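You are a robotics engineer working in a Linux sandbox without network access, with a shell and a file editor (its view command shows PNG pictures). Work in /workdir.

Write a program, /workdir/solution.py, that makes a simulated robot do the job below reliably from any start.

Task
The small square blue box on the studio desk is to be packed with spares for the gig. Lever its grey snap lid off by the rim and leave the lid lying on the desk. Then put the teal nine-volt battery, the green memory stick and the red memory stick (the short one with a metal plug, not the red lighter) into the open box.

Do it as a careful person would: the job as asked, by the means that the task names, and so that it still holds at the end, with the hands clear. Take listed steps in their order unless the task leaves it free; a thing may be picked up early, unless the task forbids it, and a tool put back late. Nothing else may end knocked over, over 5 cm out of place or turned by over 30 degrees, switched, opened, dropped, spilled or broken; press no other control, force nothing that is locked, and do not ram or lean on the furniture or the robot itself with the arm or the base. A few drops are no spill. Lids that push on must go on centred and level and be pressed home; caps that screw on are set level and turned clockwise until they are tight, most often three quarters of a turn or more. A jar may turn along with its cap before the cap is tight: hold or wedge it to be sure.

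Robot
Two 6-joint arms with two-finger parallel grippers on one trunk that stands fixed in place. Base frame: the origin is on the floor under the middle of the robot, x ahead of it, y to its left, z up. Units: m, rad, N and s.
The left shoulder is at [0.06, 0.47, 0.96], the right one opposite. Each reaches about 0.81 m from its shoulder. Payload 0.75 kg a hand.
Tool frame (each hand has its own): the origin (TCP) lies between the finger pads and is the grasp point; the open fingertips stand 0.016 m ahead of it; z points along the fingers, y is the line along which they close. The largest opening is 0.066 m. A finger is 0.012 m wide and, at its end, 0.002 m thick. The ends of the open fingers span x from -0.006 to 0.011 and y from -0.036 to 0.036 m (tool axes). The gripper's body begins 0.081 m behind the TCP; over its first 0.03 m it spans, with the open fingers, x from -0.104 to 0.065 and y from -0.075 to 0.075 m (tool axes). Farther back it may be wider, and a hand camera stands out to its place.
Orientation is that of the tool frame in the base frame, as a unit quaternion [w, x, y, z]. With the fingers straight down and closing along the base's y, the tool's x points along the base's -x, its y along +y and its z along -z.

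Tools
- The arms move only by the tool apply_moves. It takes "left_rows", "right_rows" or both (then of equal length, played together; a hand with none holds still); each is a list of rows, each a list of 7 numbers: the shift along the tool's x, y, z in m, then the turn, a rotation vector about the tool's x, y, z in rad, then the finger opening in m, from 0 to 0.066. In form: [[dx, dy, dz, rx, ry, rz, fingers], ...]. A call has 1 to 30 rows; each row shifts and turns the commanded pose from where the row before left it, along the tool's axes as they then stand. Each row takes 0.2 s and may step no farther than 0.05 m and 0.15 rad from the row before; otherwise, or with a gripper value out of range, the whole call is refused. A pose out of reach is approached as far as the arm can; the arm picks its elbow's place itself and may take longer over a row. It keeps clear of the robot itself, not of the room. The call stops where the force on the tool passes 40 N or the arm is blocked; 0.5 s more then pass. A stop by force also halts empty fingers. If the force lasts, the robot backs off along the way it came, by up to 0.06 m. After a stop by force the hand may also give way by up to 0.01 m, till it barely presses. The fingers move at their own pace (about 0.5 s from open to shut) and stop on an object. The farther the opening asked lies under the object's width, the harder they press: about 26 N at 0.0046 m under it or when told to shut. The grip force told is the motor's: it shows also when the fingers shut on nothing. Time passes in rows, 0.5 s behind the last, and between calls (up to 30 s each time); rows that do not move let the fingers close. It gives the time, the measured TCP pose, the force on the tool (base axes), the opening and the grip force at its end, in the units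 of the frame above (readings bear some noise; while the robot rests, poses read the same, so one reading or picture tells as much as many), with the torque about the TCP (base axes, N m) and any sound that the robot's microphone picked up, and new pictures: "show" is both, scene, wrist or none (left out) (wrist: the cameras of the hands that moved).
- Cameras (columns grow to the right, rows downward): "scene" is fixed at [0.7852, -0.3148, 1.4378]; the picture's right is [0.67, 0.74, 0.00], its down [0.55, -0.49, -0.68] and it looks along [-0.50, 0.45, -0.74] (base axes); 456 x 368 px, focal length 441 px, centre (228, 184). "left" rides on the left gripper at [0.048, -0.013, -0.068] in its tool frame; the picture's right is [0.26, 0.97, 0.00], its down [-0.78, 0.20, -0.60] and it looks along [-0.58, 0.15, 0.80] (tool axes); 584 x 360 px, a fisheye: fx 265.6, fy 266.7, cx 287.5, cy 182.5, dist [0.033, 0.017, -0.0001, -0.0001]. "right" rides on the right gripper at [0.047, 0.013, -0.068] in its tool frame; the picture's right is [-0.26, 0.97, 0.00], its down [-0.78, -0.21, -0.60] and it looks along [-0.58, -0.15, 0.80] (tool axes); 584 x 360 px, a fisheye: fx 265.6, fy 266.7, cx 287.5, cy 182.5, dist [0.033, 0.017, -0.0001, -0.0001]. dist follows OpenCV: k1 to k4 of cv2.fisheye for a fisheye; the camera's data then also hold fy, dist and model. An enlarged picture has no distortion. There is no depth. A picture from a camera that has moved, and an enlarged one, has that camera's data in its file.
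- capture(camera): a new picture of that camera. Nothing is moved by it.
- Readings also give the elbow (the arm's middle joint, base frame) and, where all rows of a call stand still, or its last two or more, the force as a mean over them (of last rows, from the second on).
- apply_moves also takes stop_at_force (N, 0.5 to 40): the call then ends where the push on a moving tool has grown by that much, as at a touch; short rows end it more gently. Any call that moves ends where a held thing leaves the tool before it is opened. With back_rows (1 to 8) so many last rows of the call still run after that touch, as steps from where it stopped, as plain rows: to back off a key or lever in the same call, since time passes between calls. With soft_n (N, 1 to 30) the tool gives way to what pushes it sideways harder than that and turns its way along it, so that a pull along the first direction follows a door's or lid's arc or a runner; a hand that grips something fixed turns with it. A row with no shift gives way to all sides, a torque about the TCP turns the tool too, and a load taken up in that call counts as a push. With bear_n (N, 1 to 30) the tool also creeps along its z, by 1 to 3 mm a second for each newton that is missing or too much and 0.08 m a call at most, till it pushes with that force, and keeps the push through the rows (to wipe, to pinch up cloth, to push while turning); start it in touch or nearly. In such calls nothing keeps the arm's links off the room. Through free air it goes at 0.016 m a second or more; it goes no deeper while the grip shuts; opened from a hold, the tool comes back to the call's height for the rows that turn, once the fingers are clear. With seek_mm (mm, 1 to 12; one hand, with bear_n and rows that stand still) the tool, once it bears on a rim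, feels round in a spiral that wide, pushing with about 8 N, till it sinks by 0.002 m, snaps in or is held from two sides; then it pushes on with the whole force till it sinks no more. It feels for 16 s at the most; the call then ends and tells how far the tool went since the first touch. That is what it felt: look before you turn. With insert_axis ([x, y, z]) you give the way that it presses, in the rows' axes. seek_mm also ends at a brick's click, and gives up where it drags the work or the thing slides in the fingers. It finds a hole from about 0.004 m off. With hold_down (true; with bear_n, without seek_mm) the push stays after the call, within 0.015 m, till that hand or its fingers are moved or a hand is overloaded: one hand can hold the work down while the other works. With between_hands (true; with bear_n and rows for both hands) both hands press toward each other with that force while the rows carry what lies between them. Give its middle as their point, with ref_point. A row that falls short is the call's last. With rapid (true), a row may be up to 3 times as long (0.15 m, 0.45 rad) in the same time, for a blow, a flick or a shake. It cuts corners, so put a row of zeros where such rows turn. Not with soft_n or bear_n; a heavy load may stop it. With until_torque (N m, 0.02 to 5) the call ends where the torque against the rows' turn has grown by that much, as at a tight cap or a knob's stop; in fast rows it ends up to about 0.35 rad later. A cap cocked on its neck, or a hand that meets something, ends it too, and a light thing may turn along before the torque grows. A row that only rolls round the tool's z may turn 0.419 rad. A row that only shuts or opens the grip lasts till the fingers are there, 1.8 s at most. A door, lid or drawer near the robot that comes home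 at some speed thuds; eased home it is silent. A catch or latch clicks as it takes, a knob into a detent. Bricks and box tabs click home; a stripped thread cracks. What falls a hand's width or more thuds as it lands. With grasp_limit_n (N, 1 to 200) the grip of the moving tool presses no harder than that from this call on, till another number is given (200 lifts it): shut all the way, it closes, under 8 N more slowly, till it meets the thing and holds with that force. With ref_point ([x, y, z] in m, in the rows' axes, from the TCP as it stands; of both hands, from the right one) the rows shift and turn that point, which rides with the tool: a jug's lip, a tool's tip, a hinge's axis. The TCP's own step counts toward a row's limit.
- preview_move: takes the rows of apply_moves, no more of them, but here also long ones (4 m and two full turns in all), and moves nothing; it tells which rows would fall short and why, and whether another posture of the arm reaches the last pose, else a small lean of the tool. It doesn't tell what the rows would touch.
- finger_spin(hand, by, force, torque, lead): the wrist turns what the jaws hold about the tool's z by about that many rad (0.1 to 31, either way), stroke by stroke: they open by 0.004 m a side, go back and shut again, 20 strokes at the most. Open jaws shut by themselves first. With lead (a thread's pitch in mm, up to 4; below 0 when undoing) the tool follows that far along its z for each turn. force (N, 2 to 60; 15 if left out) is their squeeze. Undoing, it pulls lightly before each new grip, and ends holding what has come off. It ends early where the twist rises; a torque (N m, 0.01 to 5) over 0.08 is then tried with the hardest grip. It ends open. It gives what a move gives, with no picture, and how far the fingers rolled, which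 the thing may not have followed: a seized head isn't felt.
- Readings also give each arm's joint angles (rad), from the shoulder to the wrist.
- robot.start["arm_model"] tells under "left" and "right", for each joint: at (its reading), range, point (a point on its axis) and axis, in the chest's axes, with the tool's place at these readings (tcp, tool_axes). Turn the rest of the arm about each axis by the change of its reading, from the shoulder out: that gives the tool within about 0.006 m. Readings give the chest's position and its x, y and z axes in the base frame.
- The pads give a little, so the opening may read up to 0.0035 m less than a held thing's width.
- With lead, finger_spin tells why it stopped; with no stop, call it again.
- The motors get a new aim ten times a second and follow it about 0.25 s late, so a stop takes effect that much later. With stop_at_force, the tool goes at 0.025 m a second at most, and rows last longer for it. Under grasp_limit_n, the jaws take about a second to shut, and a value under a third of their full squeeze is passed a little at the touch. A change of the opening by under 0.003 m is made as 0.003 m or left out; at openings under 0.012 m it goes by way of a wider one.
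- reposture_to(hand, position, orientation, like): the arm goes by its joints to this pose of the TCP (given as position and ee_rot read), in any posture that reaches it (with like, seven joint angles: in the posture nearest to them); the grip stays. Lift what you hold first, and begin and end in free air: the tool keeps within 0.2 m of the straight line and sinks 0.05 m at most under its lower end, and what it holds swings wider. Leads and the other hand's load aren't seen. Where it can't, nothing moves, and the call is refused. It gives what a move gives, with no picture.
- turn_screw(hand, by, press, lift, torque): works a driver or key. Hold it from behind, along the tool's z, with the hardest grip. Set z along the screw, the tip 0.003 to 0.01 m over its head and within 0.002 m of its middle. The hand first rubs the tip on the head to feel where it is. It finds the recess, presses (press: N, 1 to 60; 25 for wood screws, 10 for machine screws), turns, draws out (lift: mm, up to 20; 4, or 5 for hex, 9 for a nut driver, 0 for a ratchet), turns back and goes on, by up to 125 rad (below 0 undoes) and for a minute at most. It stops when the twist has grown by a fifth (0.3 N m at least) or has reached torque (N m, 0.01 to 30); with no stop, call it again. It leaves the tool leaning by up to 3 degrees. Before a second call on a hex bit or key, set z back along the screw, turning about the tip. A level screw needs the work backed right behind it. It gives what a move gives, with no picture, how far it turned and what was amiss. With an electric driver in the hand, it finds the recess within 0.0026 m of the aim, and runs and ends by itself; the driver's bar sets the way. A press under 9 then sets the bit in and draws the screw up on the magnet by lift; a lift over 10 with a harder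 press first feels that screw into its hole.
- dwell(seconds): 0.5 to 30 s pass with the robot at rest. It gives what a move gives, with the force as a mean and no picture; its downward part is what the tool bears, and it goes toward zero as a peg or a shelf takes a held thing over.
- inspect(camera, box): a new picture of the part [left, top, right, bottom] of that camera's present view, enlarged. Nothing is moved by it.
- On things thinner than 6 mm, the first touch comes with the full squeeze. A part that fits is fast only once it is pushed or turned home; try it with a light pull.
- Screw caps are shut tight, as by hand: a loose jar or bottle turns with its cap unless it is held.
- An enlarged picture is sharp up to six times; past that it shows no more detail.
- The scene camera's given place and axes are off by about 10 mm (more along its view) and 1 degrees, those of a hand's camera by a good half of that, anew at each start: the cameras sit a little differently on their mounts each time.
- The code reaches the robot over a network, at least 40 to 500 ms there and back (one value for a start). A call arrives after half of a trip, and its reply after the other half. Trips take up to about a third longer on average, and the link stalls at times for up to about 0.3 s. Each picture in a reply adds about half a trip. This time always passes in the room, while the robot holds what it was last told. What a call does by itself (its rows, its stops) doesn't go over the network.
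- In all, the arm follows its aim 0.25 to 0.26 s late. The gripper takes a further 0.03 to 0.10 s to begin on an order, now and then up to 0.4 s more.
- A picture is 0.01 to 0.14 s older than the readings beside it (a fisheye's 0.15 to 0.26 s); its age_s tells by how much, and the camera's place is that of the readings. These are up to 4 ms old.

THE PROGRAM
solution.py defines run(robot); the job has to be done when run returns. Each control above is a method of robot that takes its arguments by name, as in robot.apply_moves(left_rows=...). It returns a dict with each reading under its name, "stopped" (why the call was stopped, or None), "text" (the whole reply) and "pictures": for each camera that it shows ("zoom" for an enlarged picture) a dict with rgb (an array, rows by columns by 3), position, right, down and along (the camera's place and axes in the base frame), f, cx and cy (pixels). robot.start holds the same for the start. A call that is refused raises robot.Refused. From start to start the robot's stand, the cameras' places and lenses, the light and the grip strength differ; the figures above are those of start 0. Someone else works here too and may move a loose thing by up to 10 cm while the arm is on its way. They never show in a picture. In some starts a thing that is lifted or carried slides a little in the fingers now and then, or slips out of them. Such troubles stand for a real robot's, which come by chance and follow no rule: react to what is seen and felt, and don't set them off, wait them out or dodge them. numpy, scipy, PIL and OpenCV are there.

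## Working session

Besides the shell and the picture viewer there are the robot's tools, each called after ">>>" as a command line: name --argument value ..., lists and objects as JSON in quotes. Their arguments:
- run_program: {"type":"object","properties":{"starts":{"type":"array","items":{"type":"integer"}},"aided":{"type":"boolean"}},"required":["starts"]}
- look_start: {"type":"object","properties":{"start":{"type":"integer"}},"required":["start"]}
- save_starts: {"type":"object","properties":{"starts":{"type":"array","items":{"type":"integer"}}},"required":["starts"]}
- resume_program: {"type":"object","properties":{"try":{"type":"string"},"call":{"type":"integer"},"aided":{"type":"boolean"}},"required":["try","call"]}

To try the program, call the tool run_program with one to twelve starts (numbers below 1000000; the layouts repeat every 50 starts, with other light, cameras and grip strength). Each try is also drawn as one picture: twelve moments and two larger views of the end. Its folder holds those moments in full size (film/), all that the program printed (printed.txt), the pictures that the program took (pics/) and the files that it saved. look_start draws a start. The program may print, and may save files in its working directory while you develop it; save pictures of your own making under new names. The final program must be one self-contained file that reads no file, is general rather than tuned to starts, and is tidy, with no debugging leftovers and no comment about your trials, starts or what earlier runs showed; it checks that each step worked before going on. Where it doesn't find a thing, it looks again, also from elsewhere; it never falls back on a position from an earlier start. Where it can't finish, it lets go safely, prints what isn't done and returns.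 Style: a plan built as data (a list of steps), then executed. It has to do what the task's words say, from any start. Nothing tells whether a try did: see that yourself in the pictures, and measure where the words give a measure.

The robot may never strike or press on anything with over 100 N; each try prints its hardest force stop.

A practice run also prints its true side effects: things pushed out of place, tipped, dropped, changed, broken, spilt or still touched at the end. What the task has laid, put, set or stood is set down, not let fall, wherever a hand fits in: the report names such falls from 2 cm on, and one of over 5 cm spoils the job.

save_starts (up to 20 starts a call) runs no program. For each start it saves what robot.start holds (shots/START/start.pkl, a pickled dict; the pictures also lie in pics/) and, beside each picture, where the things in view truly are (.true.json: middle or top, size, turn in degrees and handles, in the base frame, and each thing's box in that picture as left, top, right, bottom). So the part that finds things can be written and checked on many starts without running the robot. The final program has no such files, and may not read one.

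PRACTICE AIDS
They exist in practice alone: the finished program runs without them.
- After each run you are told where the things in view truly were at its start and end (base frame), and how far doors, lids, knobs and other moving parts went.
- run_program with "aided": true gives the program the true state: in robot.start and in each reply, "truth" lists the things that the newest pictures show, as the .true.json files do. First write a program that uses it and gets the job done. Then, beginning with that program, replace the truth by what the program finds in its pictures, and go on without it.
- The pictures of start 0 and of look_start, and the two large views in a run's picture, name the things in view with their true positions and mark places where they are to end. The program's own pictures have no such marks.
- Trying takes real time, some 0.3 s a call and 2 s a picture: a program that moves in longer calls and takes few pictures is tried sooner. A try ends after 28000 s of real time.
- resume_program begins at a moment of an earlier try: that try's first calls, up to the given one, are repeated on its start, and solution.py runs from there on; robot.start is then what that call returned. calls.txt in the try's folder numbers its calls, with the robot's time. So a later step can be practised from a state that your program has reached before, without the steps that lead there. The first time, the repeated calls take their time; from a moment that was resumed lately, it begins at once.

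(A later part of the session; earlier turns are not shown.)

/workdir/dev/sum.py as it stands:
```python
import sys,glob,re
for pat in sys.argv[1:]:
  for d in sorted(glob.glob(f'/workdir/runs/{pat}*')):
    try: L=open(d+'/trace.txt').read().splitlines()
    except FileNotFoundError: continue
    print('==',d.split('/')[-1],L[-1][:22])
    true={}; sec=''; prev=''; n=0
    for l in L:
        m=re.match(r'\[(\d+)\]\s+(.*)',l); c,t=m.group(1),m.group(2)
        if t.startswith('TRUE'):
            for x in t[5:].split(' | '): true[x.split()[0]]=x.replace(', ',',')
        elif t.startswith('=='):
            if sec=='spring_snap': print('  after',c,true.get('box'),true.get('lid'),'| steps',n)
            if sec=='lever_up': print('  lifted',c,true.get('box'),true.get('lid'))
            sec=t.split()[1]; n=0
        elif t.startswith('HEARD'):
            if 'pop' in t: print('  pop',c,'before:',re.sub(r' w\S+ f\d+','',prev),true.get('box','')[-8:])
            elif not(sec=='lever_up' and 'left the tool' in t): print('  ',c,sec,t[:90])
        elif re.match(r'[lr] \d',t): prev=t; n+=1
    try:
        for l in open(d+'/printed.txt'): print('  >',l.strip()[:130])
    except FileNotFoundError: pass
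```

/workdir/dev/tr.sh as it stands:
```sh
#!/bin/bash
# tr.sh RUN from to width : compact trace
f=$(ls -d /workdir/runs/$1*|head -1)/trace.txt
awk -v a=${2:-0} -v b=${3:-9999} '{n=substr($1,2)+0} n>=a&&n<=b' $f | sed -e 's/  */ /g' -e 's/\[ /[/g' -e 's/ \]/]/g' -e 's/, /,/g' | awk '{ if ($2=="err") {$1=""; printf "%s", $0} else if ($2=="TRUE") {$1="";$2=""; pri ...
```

>>> run_program --starts '[28,26,20,24,19,22]' --aided true

```text
start 28: the program ran to its end; ended at 428 s after 202 calls; force stops 3, the hardest at 40 N; side effects: pick tub lid is still touched; pick tub lid does not stay where it was left; picture: runs/062_start28/film.png
truly, at the start (base frame, m): ear plug box middle [0.44, 0.03, 0.771], turned -90.0 degrees; nine volt battery middle [0.48, -0.19, 0.792], turned -90.0 degrees; memory stick middle [0.426, -0.13, 0.787], turned -90.0 degrees; memory stick middle [0.516, -0.12, 0.787], turned -90.0 degrees; ear plug box lid middle [0.44, 0.03, 0.803], turned -90.0 degrees; white adapter lead middle [0.515, -0.023, 0.759]; usb plug middle [0.516, -0.03, 0.754], turned 80.0 degrees; video adapter middle [0.57, 0.065, 0.755], turned 76.0 degrees; laptop lid middle [0.476, -0.241, 0.78], turned to -0.0 degrees (shut 0.0, open 103.0); loose usb cable middle [0.61, 0.081, 0.755]; jack plug middle [0.572, -0.044, 0.754], turned 13.0 degrees; laptop middle [0.483, -0.241, 0.761], turned -86.0 degrees; usb plug middle [0.627, 0.215, 0.754], turned -62.0 degrees; usb plug middle [0.624, -0.069, 0.754], turned 38.0 degrees; loose audio cable middle [0.702, 0.058, 0.763]; loose usb cable middle [0.703, 0.031, 0.758]
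truly, at the end (base frame, m): ear plug box middle [0.447, 0.028, 0.771], turned -96.0 degrees; nine volt battery middle [0.613, -0.13, 0.772], turned -86.0 degrees; memory stick middle [0.452, -0.049, 0.761], turned -123.0 degrees; memory stick middle [0.589, -0.043, 0.761], turned 14.0 degrees; ear plug box lid middle [0.29, -0.321, 0.939], turned -15.0 degrees; laptop lid middle [0.476, -0.241, 0.78], turned to -0.0 degrees (shut 0.0, open 103.0); laptop middle [0.483, -0.241, 0.761], turned -86.0 degrees; kick fader middle [0.414, -0.548, 0.815], slid to -0.0 (shut 0.0, open 0.08); first f key middle [0.464, -0.574, 0.856], turned to -0.0 degrees (shut 0.0, open 4.0); snare fader middle [0.414, -0.583, 0.815], slid to -0.0 (shut 0.0, open 0.08); first f sharp key middle [0.484, -0.586, 0.865], turned to -0.0 degrees (shut 0.0, open 6.0); first g key middle [0.46, -0.598, 0.855], turned to -0.0 degrees (shut 0.0, open 4.0); hats fader middle [0.414, -0.617, 0.815], slid to -0.0 (shut 0.0, open 0.08); first g sharp key middle [0.484, -0.609, 0.865], turned to -0.0 degrees (shut 0.0, open 6.0); first a key middle [0.46, -0.62, 0.855], turned to -0.0 degrees (shut 0.0, open 4.0); red keyboard arp button middle [0.575, -0.551, 0.88], slid to -0.0 (shut 0.0, open 0.002)
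truly, parts that move: laptop lid turns from 0 (shut) to 103 (open) degrees: -0 at the start, -0 to -0 on the way, -0 at the end; kick fader slides from 0 (shut) to 80 (open) mm: -0 at the start, -0 to -0 on the way, -0 at the end; first f key turns from 0 (shut) to 4 (open) degrees: -0 at the start, -0 to -0 on the way, -0 at the end; snare fader slides from 0 (shut) to 80 (open) mm: -0 at the start, -0 to -0 on the way, -0 at the end; first f sharp key turns from 0 (shut) to 6 (open) degrees: -0 at the start, -0 to -0 on the way, -0 at the end; first g key turns from 0 (shut) to 4 (open) degrees: -0 at the start, -0 to -0 on the way, -0 at the end; hats fader slides from 0 (shut) to 80 (open) mm: -0 at the start, -0 to -0 on the way, -0 at the end; red keyboard octave down button slides from 0 (shut) to 2 (open) mm: -0 at the start, -0 to -0 on the way, -0 at the end
e desk
put the battery into the box: the battery has moved
put the battery into the box: the battery has moved
put the battery into the box: stopped in row 7 (right hand): the force on the tool passed its limit at 40 N (the readings are from after the stop); the commanded pose is now the measured one
put the battery into the box: the battery has moved
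put the battery into the box: the battery has moved
put the battery into the box: the battery is not where it was
put the battery into the box: the battery has moved
put the battery into the box: stopped in row 6 (right hand): the force on the tool passed its limit at 40 N (the readings are from after the stop); the commanded pose is now the measured one
put the battery into the box: the battery is not where it was
put the green memory stick into the box: the green memory stick has moved
put the green memory stick into the box: the green memory stick is not where it was
put the green memory stick into the box: the green memory stick is not where it was
put the green memory stick into the box: the green memory stick is not where it was
put the green memory stick into the box: the green memory stick is not where it was
put the green memory stick into the box: the green memory stick is not where it was
put the green memory stick into the box: the green memory stick is not where it was
put the green memory stick into the box: stopped in row 11 (right hand): the force on the tool passed its limit at 40 N (the readings are from after the stop); the commanded pose is now the measured one
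put the green memory stick into the box: the green memory stick is not where it was
put the red memory stick into the box: the red memory stick has moved
put the red memory stick into the box: the red memory stick is not where it was
put the red memory stick into the box: the red memory stick is not where it was
put the red memory stick into the box: the red memory stick is not where it was
put the red memory stick into the box: the red memory stick is not where it was
put the red memory stick into the box: the red memory stick is not where it was
put the red memory stick into the box: the red memory stick is not where it was
put the red memory stick into the box: the red memory stick is not where it was
put the red memory stick into the box: the red memory stick is not where it was
Not done: leave the lid lying on the desk; put the battery into the box; put the green memory stick into the box; put the red memory stick into the box

start 26: the program ran to its end; ended at 253 s after 131 calls; force stops 0; side effects: none; picture: runs/062_start26/film.png
truly, at the start (base frame, m): ear plug box middle [0.39, 0.08, 0.771], turned -90.0 degrees; nine volt battery middle [0.43, -0.14, 0.792], turned -90.0 degrees; memory stick middle [0.376, -0.08, 0.787], turned -90.0 degrees; memory stick middle [0.466, -0.07, 0.787], turned -90.0 degrees; laptop lid middle [0.426, -0.191, 0.78], turned to -0.0 degrees (shut 0.0, open 103.0); laptop middle [0.433, -0.191, 0.761], turned -86.0 degrees; ear plug box lid middle [0.39, 0.08, 0.803], turned -90.0 degrees; white adapter lead middle [0.465, 0.027, 0.759]; usb plug middle [0.466, 0.02, 0.754], turned 80.0 degrees; jack plug middle [0.522, 0.006, 0.754], turned 13.0 degrees; usb plug middle [0.574, -0.019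, 0.754], turned 38.0 degrees; video adapter middle [0.52, 0.115, 0.755], turned 76.0 degrees; usb hub lead middle [0.628, -0.226, 0.754]; loose usb cable middle [0.56, 0.131, 0.755]; usb hub middle [0.666, -0.07, 0.76], turned -78.0 degrees; lighter middle [0.649, 0.032, 0.757], turned -164.0 degrees
truly, at the end (base frame, m): ear plug box middle [0.394, 0.083, 0.771], turned -82.0 degrees; nine volt battery middle [0.394, 0.079, 0.762], turned -172.0 degrees; memory stick middle [0.395, 0.088, 0.783], turned -35.0 degrees; memory stick middle [0.393, 0.082, 0.775], turned -33.0 degrees; ear plug box lid middle [0.395, 0.207, 0.761], turned -85.0 degrees; laptop lid middle [0.426, -0.191, 0.78], turned to -0.0 degrees (shut 0.0, open 103.0); kick fader middle [0.364, -0.498, 0.815], slid to -0.0 (shut 0.0, open 0.08); laptop middle [0.433, -0.191, 0.761], turned -86.0 degrees; first f key middle [0.414, -0.524, 0.856], turned to -0.0 degrees (shut 0.0, open 4.0); snare fader middle [0.364, -0.533, 0.815], slid to -0.0 (shut 0.0, open 0.08); first g key middle [0.41, -0.548, 0.855], turned to -0.0 degrees (shut 0.0, open 4.0); red keyboard octave down button middle [0.525, -0.471, 0.88], slid to -0.0 (shut 0.0, open 0.002); first a key middle [0.41, -0.57, 0.855], turned to -0.0 degrees (shut 0.0, open 4.0); hats fader middle [0.364, -0.567, 0.815], slid to -0.0 (shut 0.0, open 0.08); first b key middle [0.415, -0.594, 0.856], turned to -0.0 degrees (shut 0.0, open 4.0); bass fader middle [0.364, -0.602, 0.815], slid to -0.0 (shut 0.0, open 0.08)
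truly, parts that move: laptop lid turns from 0 (shut) to 103 (open) degrees: -0 at the start, -0 to -0 on the way, -0 at the end; kick fader slides from 0 (shut) to 80 (open) mm: -0 at the start, -0 to -0 on the way, -0 at the end; first f key turns from 0 (shut) to 4 (open) degrees: -0 at the start, -0 to -0 on the way, -0 at the end; snare fader slides from 0 (shut) to 80 (open) mm: -0 at the start, -0 to -0 on the way, -0 at the end; first f sharp key turns from 0 (shut) to 6 (open) degrees: -0 at the start, -0 to -0 on the way, -0 at the end; first g key turns from 0 (shut) to 4 (open) degrees: -0 at the start, -0 to -0 on the way, -0 at the end; first g sharp key turns from 0 (shut) to 6 (open) degrees: -0 at the start, -0 to -0 on the way, -0 at the end; first a key turns from 0 (shut) to 4 (open) degrees: -0 at the start, -0 to -0 on the way, -0 at the end
Done.

start 20: the program ran to its end; ended at 275 s after 129 calls; force stops 1, the hardest at 40 N; side effects: none; picture: runs/062_start20/film.png
truly, at the start (base frame, m): ear plug box middle [0.39, 0.08, 0.771], turned -90.0 degrees; nine volt battery middle [0.43, -0.14, 0.792], turned -90.0 degrees; memory stick middle [0.376, -0.08, 0.787], turned -90.0 degrees; memory stick middle [0.466, -0.07, 0.787], turned -90.0 degrees; ear plug box lid middle [0.39, 0.08, 0.803], turned -90.0 degrees; laptop lid middle [0.426, -0.191, 0.78], turned to -0.0 degrees (shut 0.0, open 103.0); laptop middle [0.433, -0.191, 0.761], turned -86.0 degrees; white adapter lead middle [0.465, 0.027, 0.759]; usb plug middle [0.466, 0.02, 0.754], turned 80.0 degrees; jack plug middle [0.522, 0.006, 0.754], turned 13.0 degrees; video adapter middle [0.52, 0.115, 0.755], turned 76.0 degrees; usb plug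 middle [0.574, -0.019, 0.754], turned 38.0 degrees; loose usb cable middle [0.56, 0.131, 0.755]; usb plug middle [0.577, 0.265, 0.754], turned -62.0 degrees; usb hub lead middle [0.628, -0.226, 0.754]; usb hub middle [0.666, -0.07, 0.76], turned -78.0 degrees
truly, at the end (base frame, m): ear plug box middle [0.397, 0.071, 0.771], turned -91.0 degrees; nine volt battery middle [0.502, -0.056, 0.792], turned -138.0 degrees; memory stick middle [0.4, 0.071, 0.766], turned -42.0 degrees; memory stick middle [0.398, 0.071, 0.758], turned -140.0 degrees; laptop lid middle [0.426, -0.191, 0.78], turned to -0.0 degrees (shut 0.0, open 103.0); kick fader middle [0.364, -0.498, 0.815], slid to -0.0 (shut 0.0, open 0.08); first f key middle [0.414, -0.524, 0.856], turned to -0.0 degrees (shut 0.0, open 4.0); laptop middle [0.433, -0.191, 0.761], turned -86.0 degrees; snare fader middle [0.364, -0.533, 0.815], slid to -0.0 (shut 0.0, open 0.08); first f sharp key middle [0.434, -0.536, 0.865], turned to -0.0 degrees (shut 0.0, open 6.0); first g key middle [0.41, -0.548, 0.855], turned to -0.0 degrees (shut 0.0, open 4.0); red keyboard octave down button middle [0.525, -0.471, 0.88], slid to -0.0 (shut 0.0, open 0.002); first g sharp key middle [0.434, -0.559, 0.865], turned to -0.0 degrees (shut 0.0, open 6.0); first a key middle [0.41, -0.57, 0.855], turned to -0.0 degrees (shut 0.0, open 4.0); hats fader middle [0.364, -0.567, 0.815], slid to -0.0 (shut 0.0, open 0.08); first a sharp key middle [0.434, -0.581, 0.865], turned to -0.0 degrees (shut 0.0, open 6.0)
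truly, parts that move: laptop lid turns from 0 (shut) to 103 (open) degrees: -0 at the start, -0 to -0 on the way, -0 at the end; kick fader slides from 0 (shut) to 80 (open) mm: -0 at the start, -0 to -0 on the way, -0 at the end; first f key turns from 0 (shut) to 4 (open) degrees: -0 at the start, -0 to -0 on the way, -0 at the end; snare fader slides from 0 (shut) to 80 (open) mm: -0 at the start, -0 to -0 on the way, -0 at the end; first f sharp key turns from 0 (shut) to 6 (open) degrees: -0 at the start, -0 to -0 on the way, -0 at the end; first g key turns from 0 (shut) to 4 (open) degrees: -0 at the start, -0 to -0 on the way, -0 at the end; first g sharp key turns from 0 (shut) to 6 (open) degrees: -0 at the start, -0 to -0 on the way, -0 at the end; first a key turns from 0 (shut) to 4 (open) degrees: -0 at the start, -0 to -0 on the way, -0 at the end
lever the lid off: stopped in row 3 (right hand): the force on the tool passed its limit at 40 N (the readings are from after the stop); the commanded pose is now the measured one
leave the lid lying on the desk: the lid is not seen lying flat on the desk
leave the lid lying on the desk: the lid is not seen lying flat on the desk
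put the battery into the box: the battery has moved
put the battery into the box: the battery has moved
put the battery into the box: the battery is not where it was
put the battery into the box: the battery has moved
put the battery into the box: the battery is not where it was
put the battery into the box: the battery has moved
put the battery into the box: the battery is not where it was
put the battery into the box: the battery has moved
put the battery into the box: the battery has moved
put the green memory stick into the box: the green memory stick has moved
put the green memory stick into the box: the fingers do not get at the green memory stick
put the green memory stick into the box: the green memory stick is not where it was
Not done: leave the lid lying on the desk; put the battery into the box

start 24: the program ran to its end; ended at 285 s after 160 calls; force stops 0; side effects: none; picture: runs/062_start24/film.png
truly, at the start (base frame, m): ear plug box middle [0.49, 0.08, 0.771], turned -90.0 degrees; nine volt battery middle [0.53, -0.14, 0.792], turned -90.0 degrees; memory stick middle [0.476, -0.08, 0.787], turned -90.0 degrees; memory stick middle [0.566, -0.07, 0.787], turned -90.0 degrees; ear plug box lid middle [0.49, 0.08, 0.803], turned -90.0 degrees; laptop lid middle [0.526, -0.191, 0.78], turned to -0.0 degrees (shut 0.0, open 103.0); laptop middle [0.533, -0.191, 0.761], turned -86.0 degrees; white adapter lead middle [0.565, 0.027, 0.759]; video adapter middle [0.62, 0.115, 0.755], turned 76.0 degrees; jack plug middle [0.622, 0.006, 0.754], turned 13.0 degrees; loose usb cable middle [0.66, 0.131, 0.755]
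truly, at the end (base frame, m): ear plug box middle [0.491, 0.081, 0.771], turned -93.0 degrees; nine volt battery middle [0.496, 0.077, 0.762], turned -93.0 degrees; memory stick middle [0.491, 0.08, 0.783], turned -132.0 degrees; memory stick middle [0.495, 0.08, 0.775], turned -133.0 degrees; ear plug box lid middle [0.492, 0.212, 0.761], turned -102.0 degrees; kick fader middle [0.464, -0.498, 0.815], slid to -0.0 (shut 0.0, open 0.08); laptop lid middle [0.526, -0.191, 0.78], turned to -0.0 degrees (shut 0.0, open 103.0); snare fader middle [0.464, -0.533, 0.815], slid to -0.0 (shut 0.0, open 0.08); first f key middle [0.514, -0.524, 0.856], turned to -0.0 degrees (shut 0.0, open 4.0); laptop middle [0.533, -0.191, 0.761], turned -86.0 degrees; first g key middle [0.51, -0.548, 0.855], turned to -0.0 degrees (shut 0.0, open 4.0); first f sharp key middle [0.534, -0.536, 0.865], turned to -0.0 degrees (shut 0.0, open 6.0); hats fader middle [0.464, -0.567, 0.815], slid to -0.0 (shut 0.0, open 0.08); first a key middle [0.51, -0.57, 0.855], turned to -0.0 degrees (shut 0.0, open 4.0); first g sharp key middle [0.534, -0.559, 0.865], turned to -0.0 degrees (shut 0.0, open 6.0); bass fader middle [0.464, -0.602, 0.815], slid to -0.0 (shut 0.0, open 0.08)
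truly, parts that move: laptop lid turns from 0 (shut) to 103 (open) degrees: -0 at the start, -0 to -0 on the way, -0 at the end; kick fader slides from 0 (shut) to 80 (open) mm: -0 at the start, -0 to -0 on the way, -0 at the end; snare fader slides from 0 (shut) to 80 (open) mm: -0 at the start, -0 to -0 on the way, -0 at the end; first f key turns from 0 (shut) to 4 (open) degrees: -0 at the start, -0 to -0 on the way, -0 at the end; first g key turns from 0 (shut) to 4 (open) degrees: -0 at the start, -0 to -0 on the way, -0 at the end; first f sharp key turns from 0 (shut) to 6 (open) degrees: -0 at the start, -0 to -0 on the way, -0 at the end; hats fader slides from 0 (shut) to 80 (open) mm: -0 at the start, -0 to -0 on the way, -0 at the end; first a key turns from 0 (shut) to 4 (open) degrees: -0 at the start, -0 to -0 on the way, -0 at the end
Done.

start 19: the program ran to its end; ended at 282 s after 156 calls; force stops 0; side effects: none; picture: runs/062_start19/film.png
truly, at the start (base frame, m): ear plug box middle [0.49, 0.13, 0.771], turned -90.0 degrees; nine volt battery middle [0.53, -0.09, 0.792], turned -90.0 degrees; memory stick middle [0.476, -0.03, 0.787], turned -90.0 degrees; memory stick middle [0.566, -0.02, 0.787], turned -90.0 degrees; laptop lid middle [0.526, -0.141, 0.78], turned to -0.0 degrees (shut 0.0, open 103.0); laptop middle [0.533, -0.141, 0.761], turned -86.0 degrees; ear plug box lid middle [0.49, 0.13, 0.803], turned -90.0 degrees; white adapter lead middle [0.565, 0.077, 0.759]; usb plug middle [0.566, 0.07, 0.754], turned 80.0 degrees; kick fader middle [0.464, -0.448, 0.815], slid to -0.0 (shut 0.0, open 0.08); jack plug middle [0.622, 0.056, 0.754], turned 13.0 degrees; first f key middle [0.514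, -0.474, 0.856], turned to -0.0 degrees (shut 0.0, open 4.0); snare fader middle [0.464, -0.483, 0.815], slid to -0.0 (shut 0.0, open 0.08); usb plug middle [0.674, 0.031, 0.754], turned 38.0 degrees; first f sharp key middle [0.534, -0.486, 0.865], turned to -0.0 degrees (shut 0.0, open 6.0); first g key middle [0.51, -0.498, 0.855], turned to -0.0 degrees (shut 0.0, open 4.0)
truly, at the end (base frame, m): ear plug box middle [0.486, 0.127, 0.771], turned -98.0 degrees; nine volt battery middle [0.486, 0.127, 0.762], turned -98.0 degrees; memory stick middle [0.487, 0.125, 0.783], turned -136.0 degrees; memory stick middle [0.491, 0.126, 0.775], turned -137.0 degrees; ear plug box lid middle [0.494, 0.266, 0.761], turned -108.0 degrees; bass fader middle [0.464, -0.552, 0.815], slid to -0.0 (shut 0.0, open 0.08); laptop lid middle [0.526, -0.141, 0.78], turned to -0.0 degrees (shut 0.0, open 103.0); red keyboard octave down button middle [0.625, -0.421, 0.88], slid to -0.0 (shut 0.0, open 0.002); laptop middle [0.533, -0.141, 0.761], turned -86.0 degrees; keys fader middle [0.464, -0.586, 0.815], slid to -0.0 (shut 0.0, open 0.08); guitar fader middle [0.464, -0.621, 0.815], slid to -0.0 (shut 0.0, open 0.08); second e key middle [0.515, -0.612, 0.856], turned to -0.0 degrees (shut 0.0, open 4.0); second f key middle [0.516, -0.631, 0.856], turned to -0.0 degrees (shut 0.0, open 4.0); white adapter lead middle [0.565, 0.077, 0.759]; video adapter middle [0.62, 0.165, 0.755], turned 76.0 degrees; vocal fader middle [0.464, -0.655, 0.815], slid to -0.0 (shut 0.0, open 0.08)
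truly, parts that move: laptop lid turns from 0 (shut) to 103 (open) degrees: -0 at the start, -0 to -0 on the way, -0 at the end; kick fader slides from 0 (shut) to 80 (open) mm: -0 at the start, -0 to -0 on the way, -0 at the end; first f key turns from 0 (shut) to 4 (open) degrees: -0 at the start, -0 to -0 on the way, -0 at the end; snare fader slides from 0 (shut) to 80 (open) mm: -0 at the start, -0 to -0 on the way, -0 at the end; first f sharp key turns from 0 (shut) to 6 (open) degrees: -0 at the start, -0 to -0 on the way, -0 at the end; first g key turns from 0 (shut) to 4 (open) degrees: -0 at the start, -0 to -0 on the way, -0 at the end; red keyboard octave down button slides from 0 (shut) to 2 (open) mm: -0 at the start, -0 to -0 on the way, -0 at the end; hats fader slides from 0 (shut) to 80 (open) mm: -0 at the start, -0 to -0 on the way, -0 at the end
Done.

start 22: the program ran to its end; ended at 178 s after 101 calls; force stops 0; side effects: none; picture: runs/062_start22/film.png
truly, at the start (base frame, m): ear plug box middle [0.44, 0.03, 0.771], turned -90.0 degrees; nine volt battery middle [0.48, -0.19, 0.792], turned -90.0 degrees; memory stick middle [0.426, -0.13, 0.787], turned -90.0 degrees; memory stick middle [0.516, -0.12, 0.787], turned -90.0 degrees; ear plug box lid middle [0.44, 0.03, 0.803], turned -90.0 degrees; laptop lid middle [0.476, -0.241, 0.78], turned to -0.0 degrees (shut 0.0, open 103.0); laptop middle [0.483, -0.241, 0.761], turned -86.0 degrees; white adapter lead middle [0.515, -0.023, 0.759]; usb plug middle [0.516, -0.03, 0.754], turned 80.0 degrees; video adapter middle [0.57, 0.065, 0.755], turned 76.0 degrees; jack plug middle [0.572, -0.044, 0.754], turned 13.0 degrees; loose usb cable middle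 [0.609, 0.082, 0.755]; usb plug middle [0.627, 0.216, 0.754], turned -62.0 degrees; usb plug middle [0.624, -0.069, 0.754], turned 38.0 degrees
truly, at the end (base frame, m): ear plug box middle [0.436, 0.03, 0.771], turned -91.0 degrees; nine volt battery middle [0.441, 0.027, 0.762], turned -31.0 degrees; memory stick middle [0.437, 0.03, 0.783], turned -49.0 degrees; memory stick middle [0.44, 0.025, 0.775], turned -41.0 degrees; laptop lid middle [0.476, -0.241, 0.78], turned to -0.0 degrees (shut 0.0, open 103.0); laptop middle [0.483, -0.241, 0.761], turned -86.0 degrees; ear plug box lid middle [0.447, 0.148, 0.761], turned -92.0 degrees; first f key middle [0.464, -0.574, 0.856], turned to -0.0 degrees (shut 0.0, open 4.0); first f sharp key middle [0.484, -0.586, 0.865], turned to -0.0 degrees (shut 0.0, open 6.0); red keyboard octave down button middle [0.575, -0.521, 0.88], slid to -0.0 (shut 0.0, open 0.002); first g sharp key middle [0.484, -0.609, 0.865], turned to -0.0 degrees (shut 0.0, open 6.0); first a sharp key middle [0.484, -0.631, 0.865], turned to -0.0 degrees (shut 0.0, open 6.0); usb plug middle [0.627, 0.216, 0.754], turned -62.0 degrees; second c key middle [0.465, -0.664, 0.856], turned to -0.0 degrees (shut 0.0, open 4.0); white adapter lead middle [0.515, -0.023, 0.759]; usb plug middle [0.516, -0.03, 0.754], turned 80.0 degrees
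truly, parts that move: laptop lid turns from 0 (shut) to 103 (open) degrees: -0 at the start, -0 to -0 on the way, -0 at the end; kick fader slides from 0 (shut) to 80 (open) mm: -0 at the start, -0 to -0 on the way, -0 at the end; first f key turns from 0 (shut) to 4 (open) degrees: -0 at the start, -0 to -0 on the way, -0 at the end; snare fader slides from 0 (shut) to 80 (open) mm: -0 at the start, -0 to -0 on the way, -0 at the end; first g key turns from 0 (shut) to 4 (open) degrees: -0 at the start, -0 to -0 on the way, -0 at the end; hats fader slides from 0 (shut) to 80 (open) mm: -0 at the start, -0 to -0 on the way, -0 at the end; first a key turns from 0 (shut) to 4 (open) degrees: -0 at the start, -0 to -0 on the way, -0 at the end; first f sharp key turns from 0 (shut) to 6 (open) degrees: -0 at the start, -0 to -0 on the way, -0 at the end
Done.
```

```bash
cd /workdir && python3 dev/sum.py 062
```

```text
== 062_start19 [156] cpu 41.218022317
  pop 22 before: l 496,166,822 lag 2,12,-16 F15 r 499,80,826 lag 10,-12,-4 F16  y-89 t0
  after 22 box [488,123,771] y-89 t0 lid [486,140,807] y-93 t7 | steps 10
  lifted 27 box [487,130,771] y-99 t0 lid [490,139,840] y-117 t40
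  > Done.
== 062_start20 [129] cpu 65.728523446
  pop 20 before: l 380,107,816 lag -0,6,-8 F8 r 393,40,826 lag 1,-8,-14 F15  y-90 t3
  after 20 box [391,78,774] y-89 t4 lid [391,81,807] y-90 t4 | steps 8
   24 slide_lid HEARD None stopped in row 5 (right hand): the held thing left the tool; the commanded pose
   31 lever_up HEARD None stopped in row 3 (right hand): the force on the tool passed its limit at 40 N (
  lifted 31 box [394,68,771] y-91 t0 lid [395,46,839] y-95 t16
  > lever the lid off: stopped in row 3 (right hand): the force on the tool passed its limit at 40 N (the readings are from after the 
  > leave the lid lying on the desk: the lid is not seen lying flat on the desk
  > leave the lid lying on the desk: the lid is not seen lying flat on the desk
  > put the battery into the box: the battery has moved
  > put the battery into the box: the battery has moved
  > put the battery into the box: the battery is not where it was
  > put the battery into the box: the battery has moved
  > put the battery into the box: the battery is not where it was
  > put the battery into the box: the battery has moved
  > put the battery into the box: the battery is not where it was
  > put the battery into the box: the battery has moved
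  > put the battery into the box: the battery has moved
  > put the green memory stick into the box: the green memory stick has moved
  > put the green memory stick into the box: the fingers do not get at the green memory stick
  > put the green memory stick into the box: the green memory stick is not where it was
  > Not done: leave the lid lying on the desk; put the battery into the box
== 062_start22 [101] cpu 27.263065705
  pop 22 before: l 437,64,814 lag -0,8,-16 F10 r 450,-15,826 lag -0,-9,-19 F9  y-90 t1
  after 22 box [440,29,772] y-90 t2 lid [440,31,805] y-89 t2 | steps 10
  lifted 35 box [441,31,771] y-91 t0 lid [443,37,842] y-90 t31
  > Done.
== 062_start24 [160] cpu 43.143782308
  pop 23 before: l 497,120,818 lag -1,11,-20 F10 r 503,32,830 lag 3,-11,-17 F10  y-90 t6
  after 23 box [490,73,771] y-88 t0 lid [489,91,808] y-93 t8 | steps 11
  lifted 28 box [492,83,771] y-94 t0 lid [494,88,837] y-109 t40
  > Done.
== 062_start26 [131] cpu 33.438320393
  pop 24 before: l 391,118,816 lag 2,9,-2 F18 r 390,42,821 lag 3,-10,-14 F11  y-89 t5
  after 24 box [391,79,774] y-89 t5 lid [391,83,808] y-89 t5 | steps 12
  lifted 37 box [395,85,771] y-83 t0 lid [400,91,839] y-81 t32
  > Done.
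== 062_start28 [202] cpu 94.818483683
  pop 24 before: l 454,70,824 lag 1,12,-11 F13 r 460,-15,834 lag 1,-12,-15 F16  y-88 t5
  after 24 box [444,29,775] y-89 t6 lid [444,33,808] y-88 t5 | steps 12
  lifted 37 box [445,25,771] y-92 t0 lid [458,-20,880] y-91 t14
   51 pick HEARD None stopped in row 7 (right hand): the force on the tool passed its limit at 40 N (
   68 pick HEARD None stopped in row 6 (right hand): the force on the tool passed its limit at 40 N (
   153 pick HEARD None stopped in row 11 (right hand): the force on the tool passed its limit at 40 N 
  > lever the lid off: the lid slipped out of the fingers
  > leave the lid lying on the desk: the lid is not seen lying flat on the desk
  > leave the lid lying on the desk: the lid is not seen lying flat on the desk
  > put the battery into the box: the battery has moved
  > put the battery into the box: the battery has moved
  > put the battery into the box: stopped in row 7 (right hand): the force on the tool passed its limit at 40 N (the readings are from
  > put the battery into the box: the battery has moved
  > put the battery into the box: the battery has moved
  > put the battery into the box: the battery is not where it was
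  > put the battery into the box: the battery has moved
  > put the battery into the box: stopped in row 6 (right hand): the force on the tool passed its limit at 40 N (the readings are from
  > put the battery into the box: the battery is not where it was
  > put the green memory stick into the box: the green memory stick has moved
  > put the green memory stick into the box: the green memory stick is not where it was
  > put the green memory stick into the box: the green memory stick is not where it was
  > put the green memory stick into the box: the green memory stick is not where it was
  > put the green memory stick into the box: the green memory stick is not where it was
  > put the green memory stick into the box: the green memory stick is not where it was
  > put the green memory stick into the box: the green memory stick is not where it was
  > put the green memory stick into the box: stopped in row 11 (right hand): the force on the tool passed its limit at 40 N (the readi
  > put the green memory stick into the box: the green memory stick is not where it was
  > put the red memory stick into the box: the red memory stick has moved
  > put the red memory stick into the box: the red memory stick is not where it was
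  > put the red memory stick into the box: the red memory stick is not where it was
  > put the red memory stick into the box: the red memory stick is not where it was
  > put the red memory stick into the box: the red memory stick is not where it was
  > put the red memory stick into the box: the red memory stick is not where it was
  > put the red memory stick into the box: the red memory stick is not where it was
  > put the red memory stick into the box: the red memory stick is not where it was
  > put the red memory stick into the box: the red memory stick is not where it was
  > Not done: leave the lid lying on the desk; put the battery into the box; put the green memory stick into the box; put the red memo
```

```bash
cd /workdir && dev/tr.sh 062_start28 20 40 190 | grep -v -e wide -e near; echo; dev/tr.sh 062_start20 18 36 190 | grep -v -e wide -e near
```

```text
  T  box [439,30,773] y-89 t2 | lid [439,31,805] y-89 t2
[20] l 451,70,824 lag -3,8,-14 w45.4 f1 F10 r 456,-16,829 lag -2,-9,-28 w18.4 f1 F11
  T  box [441,29,773] y-89 t3 | lid [440,31,806] y-89 t3
[21] l 452,70,825 lag -2,9,-13 w45.5 f2 F10 r 457,-16,830 lag -2,-11,-25 w18.4 f2 F10
  T  box [442,29,774] y-89 t4 | lid [441,31,806] y-89 t4
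[22] l 452,70,824 lag -1,11,-12 w45.5 f2 F12 r 458,-16,832 lag -0,-11,-20 w18.5 f2 F12
  T  box [443,29,775] y-88 t5 | lid [443,32,807] y-88 t5
[23] l 454,70,824 lag 1,12,-11 w46.1 f3 F13 r 460,-15,834 lag 1,-12,-15 w18.5 f2 F16
[24] HEARD pop None
  T  box [444,29,775] y-89 t6 | lid [444,33,808] y-88 t5
[24] l 454,70,825 lag 3,13,-10 w45.7 f2 F13 r 461,-14,835 lag 4,-12,-11 w18.5 f2 F18
[24] == slide_lid 
  T  box [439,34,771] y-89 t0 | lid [439,33,805] y-89 t3
[25] l 451,82,830 lag -3,2,-15 w45.0 f0 F18 r 459,-18,826 lag 1,2,7 w18.4 f1 F7 err -1,2,-3 1,-1,-1
  T  box [440,32,771] y-89 t0 | lid [440,32,804] y-88 t0
[26] l 454,74,832 lag 1,7,3 w45.2 f1 F18 r 461,-16,827 lag 2,-4,4 w18.4 f1 F20 err 2,5,-1 2,-4,-0
  T  box [440,31,771] y-90 t0 | lid [444,30,816] y-90 t4
[27] l 455,71,849 lag -2,8,-22 w45.4 f1 F13 r 463,-17,845 lag -0,-10,-28 w18.4 f1 F10 err 3,3,-6 4,-5,-6
  T  box [440,32,771] y-90 t0 | lid [446,34,803] y-89 t0
[28] l 452,88,852 lag -2,2,-15 w45.0 f0 F20 r 457,3,845 lag -2,-5,-2 w18.0 f0 F19 err 1,3,-2 -2,-2,-4
  T  box [441,34,771] y-90 t0 | lid [447,36,803] y-89 t0
[29] l 450,88,836 lag -1,3,4 w45.0 f0 F16 r 460,6,840 lag 1,-0,11 w17.3 f0 F18 err -1,1,0 1,2,9
  T  box [442,34,771] y-90 t0 | lid [448,36,803] y-89 t0
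[30] l 450,105,814 lag 1,-1,7 w45.0 f0 F6 r 462,5,839 lag 2,9,21 w16.0 f0 F21 err -1,3,-2 2,5,8
  T  box [442,33,771] y-90 t0 | lid [449,34,803] y-89 t0
[31] l 452,86,813 lag -0,4,4 w45.0 f0 F16 r 462,4,839 lag 3,9,22 w16.0 f0 F17 err -0,3,-2 2,3,8
  T  box [443,32,771] y-90 t0
[32] l 452,74,819 lag -1,4,3 w45.0 f0 F16 r 462,3,839 lag 3,9,22 w16.0 f0 F17 err 0,1,-0 2,2,8
[32] == lever_up 
  T  box [445,25,771] y-92 t0 | lid [454,24,813] y-90 t14
[33] r 466,-2,854 lag -3,-6,-25 w18.0 f0 F10 err 4,-6,-5
  T  lid [458,-19,880] y-91 t14
[34] r 468,-45,922 lag 3,-2,-20 w18.0 f0 F20 err 4,-4,-3
[35] l 453,71,820 lag 0,1,5 w34.0 f0 F8
[36] l 453,71,820 lag 0,1,4 w0.0 f26 F11
  T  lid [458,-20,880] y-91 t14
[37] l 454,71,863 lag -3,3,-17 w0.0 f26 F12 err 1,-0,-1
[37] == recover
  T  lid [457,-20,880] y-91 t14
[38] l 454,72,863 lag 0,1,0 w0.0 f26 F1
  T  lid [457,-20,881] y-91 t14
[39] l 454,73,883 lag -4,4,-19 w0.0 f26 F11 err -1,1,-3
[39] == survey
  T  lid [309,-313,955] y-98 t67
[40] r 302,-301,992 lag 3,0,-7 w18.0 f0 F14 err 2,-1,-4


  T  box [390,78,773] y-90 t3 | lid [390,80,805] y-90 t3
[18] l 380,107,816 lag -0,5,-8 w45.4 f1 F7 r 393,39,825 lag 1,-7,-17 w18.2 f1 F10
[19] l 380,107,816 lag -0,6,-8 w45.4 f2 F8 r 393,40,826 lag 1,-8,-14 w18.6 f2 F15
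[20] HEARD pop None
  T  box [391,78,774] y-89 t4 | lid [391,81,807] y-90 t4
[20] l 381,107,816 lag -0,7,-8 w45.8 f3 F9 r 394,41,828 lag 2,-8,-9 w18.6 f2 F18
[20] == slide_lid 
  T  box [392,84,771] y-90 t0 | lid [392,83,805] y-91 t1
[21] l 384,117,825 lag -1,-0,-9 w45.1 f0 F15 r 394,39,823 lag -0,4,8 w18.2 f1 F8 err 1,0,-1 -1,1,-0
  T  box [395,80,771] y-91 t0 | lid [395,80,804] y-90 t0
[22] l 386,109,826 lag 3,6,3 w45.4 f1 F15 r 400,39,823 lag 5,-4,4 w18.6 f2 F18 err 3,5,-0 4,-4,-0
  T  box [393,79,771] y-90 t0 | lid [394,78,818] y-90 t7
[23] l 387,107,846 lag 1,7,-13 w45.4 f2 F11 r 399,38,834 lag 2,-11,-34 w18.9 f3 F11 err 5,2,-1 3,-5,-13
[24] HEARD None stopped in row 5 (right hand): the held thing left the tool; the commanded pose is now the measured one
  T  lid [395,90,814] y-90 t1
  T  box [393,78,771] y-90 t0 | lid [396,91,803] y-96 t0
[25] l 386,121,849 lag -0,-1,-9 w45.1 f0 F15 r 394,60,850 lag 2,-2,8 w17.9 f0 F20 err 2,-1,1 -2,1,5
  T  box [393,78,771] y-91 t0 | lid [398,92,801] y-94 t10
[26] l 388,121,835 lag 2,-2,10 w44.2 f0 F14 r 397,63,840 lag -0,4,18 w17.0 f0 F14 err 4,-1,7 1,4,13
  T  lid [398,90,803] y-95 t0
[27] l 384,139,806 lag 3,-4,6 w45.1 f0 F6 r 397,61,836 lag 2,9,21 w16.3 f0 F20 err -1,-0,-4 1,5,9
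  T  box [393,77,771] y-91 t0 | lid [398,88,803] y-95 t0
[28] l 382,118,810 lag -1,-1,5 w45.1 f0 F10 r 397,59,836 lag 2,10,23 w16.0 f0 F20 err -2,-2,2 1,3,9
  T  box [393,76,771] y-91 t0
[29] l 383,108,811 lag -5,2,-12 w45.1 f0 F9 r 397,58,835 lag 2,9,23 w16.3 f0 F14 err 0,-2,-1 1,3,8
[29] == lever_up 
  T  box [394,68,771] y-91 t0 | lid [400,82,816] y-95 t14
[30] r 399,56,854 lag -5,-4,-21 w17.9 f0 F11 err 2,-3,-0
[31] HEARD None stopped in row 3 (right hand): the force on the tool passed its limit at 40 N (the readings are from after the stop); the commanded pose is now the measured one
  T  lid [395,46,839] y-95 t16
[31] STOP stopped in row 3 (right hand): the force on the tool passed its limit at 40 N (the readings are from after the stop); the commanded pose is now the measured one
[31] r 395,22,878 lag 0,0,0 w17.9 f0 F16
[31] == recover
  T  lid [395,47,838] y-95 t16
[32] l 385,105,820 lag 0,-0,0 w45.1 f0 F3
  T  lid [396,48,838] y-95 t16
[33] l 387,142,826 lag -2,-1,-8 w45.1 f0 F15 err -1,-1,-1
[34] l 387,142,880 lag -3,-0,-11 w45.1 f0 F9 err 0,0,-1
[34] == survey
  T  lid [304,-305,942] y-103 t65
[35] r 300,-296,986 lag 2,7,-6 w17.9 f0 F15 err 0,4,-5
  T  lid [304,-307,942] y-103 t65
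[36] l 326,114,956 lag -1,2,2 w60.2 f0 F15 err 1,1,0
```

```bash
cd /workdir && dev/tr.sh 062_start26 23 38 190 | grep -v -e wide -e near; echo; dev/tr.sh 062_start22 21 36 190 | grep -v -e wide -e near
```

```text
  T  box [390,80,774] y-89 t5 | lid [390,83,806] y-89 t5
[23] l 391,118,816 lag 2,9,-2 w46.1 f3 F18 r 390,42,821 lag 3,-10,-14 w18.8 f2 F11
[24] HEARD pop None
  T  box [391,79,774] y-89 t5 | lid [391,83,808] y-89 t5
[24] l 392,118,816 lag 3,10,-0 w45.9 f3 F18 r 391,43,822 lag 5,-11,-10 w18.8 f2 F19
[24] == slide_lid 
  T  box [390,85,771] y-89 t0 | lid [390,85,804] y-89 t0
[25] l 393,129,824 lag -0,2,-8 w44.9 f0 F15 r 393,41,819 lag 2,3,11 w18.1 f0 F7 err 2,2,-1 3,0,4
  T  box [391,83,771] y-89 t0 | lid [391,82,804] y-90 t0
[26] l 393,121,824 lag 2,7,2 w45.5 f2 F16 r 393,43,815 lag 3,-4,6 w18.5 f2 F25 err 2,6,-1 3,-3,0
  T  box [390,82,771] y-89 t0 | lid [392,83,822] y-90 t6
[27] l 396,120,841 lag -1,10,-16 w45.6 f2 F11 r 394,42,835 lag 2,-11,-27 w18.6 f2 F11 err 5,5,-4 5,-3,-3
  T  lid [391,100,823] y-90 t4
[28] l 395,138,843 lag 2,5,-12 w45.5 f2 F14 r 393,59,837 lag 6,-7,2 w18.3 f2 F27 err 4,5,-2 4,-3,0
  T  lid [394,100,803] y-90 t0
[29] l 394,138,826 lag 3,8,2 w45.5 f1 F15 r 395,59,824 lag 10,-2,12 w18.1 f0 F9 err 3,5,-1 6,-2,5
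  T  box [389,82,771] y-89 t0 | lid [394,101,801] y-90 t12
[30] l 392,150,807 lag 3,-1,5 w44.9 f0 F6 r 389,60,817 lag 4,2,9 w18.1 f0 F4 err 1,1,-1 -0,1,-1
  T  box [390,82,771] y-89 t0 | lid [394,98,802] y-91 t6
[31] l 391,130,808 lag -0,2,4 w44.9 f0 F12 r 389,57,816 lag -2,-3,-19 w18.1 f0 F16 err -0,-0,1 -0,-2,-2
  T  lid [395,98,804] y-90 t2
[32] l 392,121,810 lag -4,5,-11 w44.9 f0 F7 r 390,57,818 lag -1,-4,-20 w18.1 f0 F16 err 0,1,-1 1,-1,-1
[32] == lever_up 
  T  lid [394,98,804] y-90 t6
[33] r 391,59,840 lag -2,-5,-25 w18.1 f0 F9 err 2,2,2
  T  lid [394,98,804] y-90 t7
[34] r 396,23,917 lag 1,2,-14 w18.1 f0 F23 err 3,2,5
  T  box [390,78,771] y-90 t0 | lid [393,91,805] y-88 t13
[35] l 392,120,811 lag -3,4,-10 w34.0 f0 F9
  T  box [392,77,775] y-86 t7 | lid [398,86,811] y-84 t20
[36] l 394,117,820 lag -1,1,-0 w23.4 f33 F3
  T  box [395,85,771] y-83 t0 | lid [400,91,839] y-81 t32
[37] l 396,118,853 lag -1,3,-10 w19.3 f33 F15 err 2,1,-1
[37] == lay_lid 
  T  lid [396,195,838] y-80 t34
[38] l 392,222,853 lag -1,0,-6 w18.8 f33 F15 err 1,1,0


  T  box [438,29,772] y-90 t1 | lid [438,30,804] y-90 t1
[21] l 437,64,814 lag -0,8,-16 w45.5 f1 F10 r 450,-15,826 lag -0,-9,-19 w18.5 f2 F9
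[22] HEARD pop None
  T  box [440,29,772] y-90 t2 | lid [440,31,805] y-89 t2
[22] l 438,64,814 lag 1,9,-15 w45.5 f1 F9 r 452,-14,829 lag 2,-9,-16 w18.7 f2 F12
[22] == slide_lid 
  T  box [440,33,771] y-91 t0 | lid [440,32,804] y-90 t0
[23] l 438,72,822 lag -3,-0,-15 w45.1 f0 F19 r 454,-17,826 lag 2,2,8 w18.0 f0 F5 err -0,-1,-2 1,-1,1
  T  box [441,31,771] y-91 t0 | lid [441,30,804] y-89 t0
[24] l 443,66,823 lag 4,6,2 w45.3 f1 F19 r 456,-15,826 lag 3,-5,4 w18.5 f2 F21 err 5,5,-1 3,-3,0
  T  box [441,29,771] y-91 t0 | lid [442,29,814] y-89 t4
[25] l 442,65,839 lag 1,9,-23 w45.5 f2 F11 r 457,-16,848 lag 1,-10,-23 w18.5 f1 F9 err 5,4,-6 5,-4,-2
  T  lid [444,46,813] y-90 t3
[26] l 444,82,843 lag 3,5,-18 w45.3 f1 F18 r 459,1,847 lag 6,-8,1 w18.5 f1 F22 err 6,4,-3 6,-4,-0
  T  lid [443,47,803] y-89 t0
[27] l 439,83,823 lag 7,4,4 w45.3 f1 F9 r 458,1,830 lag 8,-4,7 w18.3 f1 F6 err 1,3,-4 6,-3,1
  T  lid [442,49,803] y-89 t0
[28] l 441,95,807 lag 4,-3,7 w45.1 f0 F6 r 452,2,829 lag -1,-2,-17 w18.0 f0 F20 err 2,-1,-0 -0,1,-0
[29] l 441,78,807 lag 1,2,5 w45.1 f0 F16 r 452,1,829 lag -3,-1,-17 w18.0 f0 F21 err 2,1,1 -0,-1,-1
  T  lid [442,46,805] y-89 t3
[30] l 440,66,810 lag 2,2,4 w45.1 f0 F16 r 454,-0,830 lag -0,-1,3 w18.0 f0 F18 err 2,-0,-0 2,-2,1
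[30] == lever_up 
  T  lid [442,45,805] y-89 t3
[31] r 456,0,853 lag -3,-4,-19 w18.0 f0 F13 err 2,0,3
  T  lid [443,45,805] y-89 t3
[32] r 454,-41,923 lag -2,-1,-15 w18.0 f0 F19 err -2,-3,-2
  T  box [441,27,771] y-91 t0 | lid [443,40,806] y-89 t5
[33] l 440,65,809 lag 2,0,3 w34.1 f0 F7
  T  box [442,25,773] y-91 t3 | lid [443,37,808] y-89 t8
[34] l 441,63,811 lag 2,-1,5 w28.8 f33 F9
  T  box [441,31,771] y-91 t0 | lid [443,37,842] y-90 t31
[35] l 442,63,855 lag -2,2,-20 w19.8 f34 F10 err 1,0,-5
[35] == lay_lid 
  T  lid [449,139,842] y-89 t31
[36] l 447,166,855 lag 1,-2,-12 w19.8 f33 F19 err 3,-2,0
```

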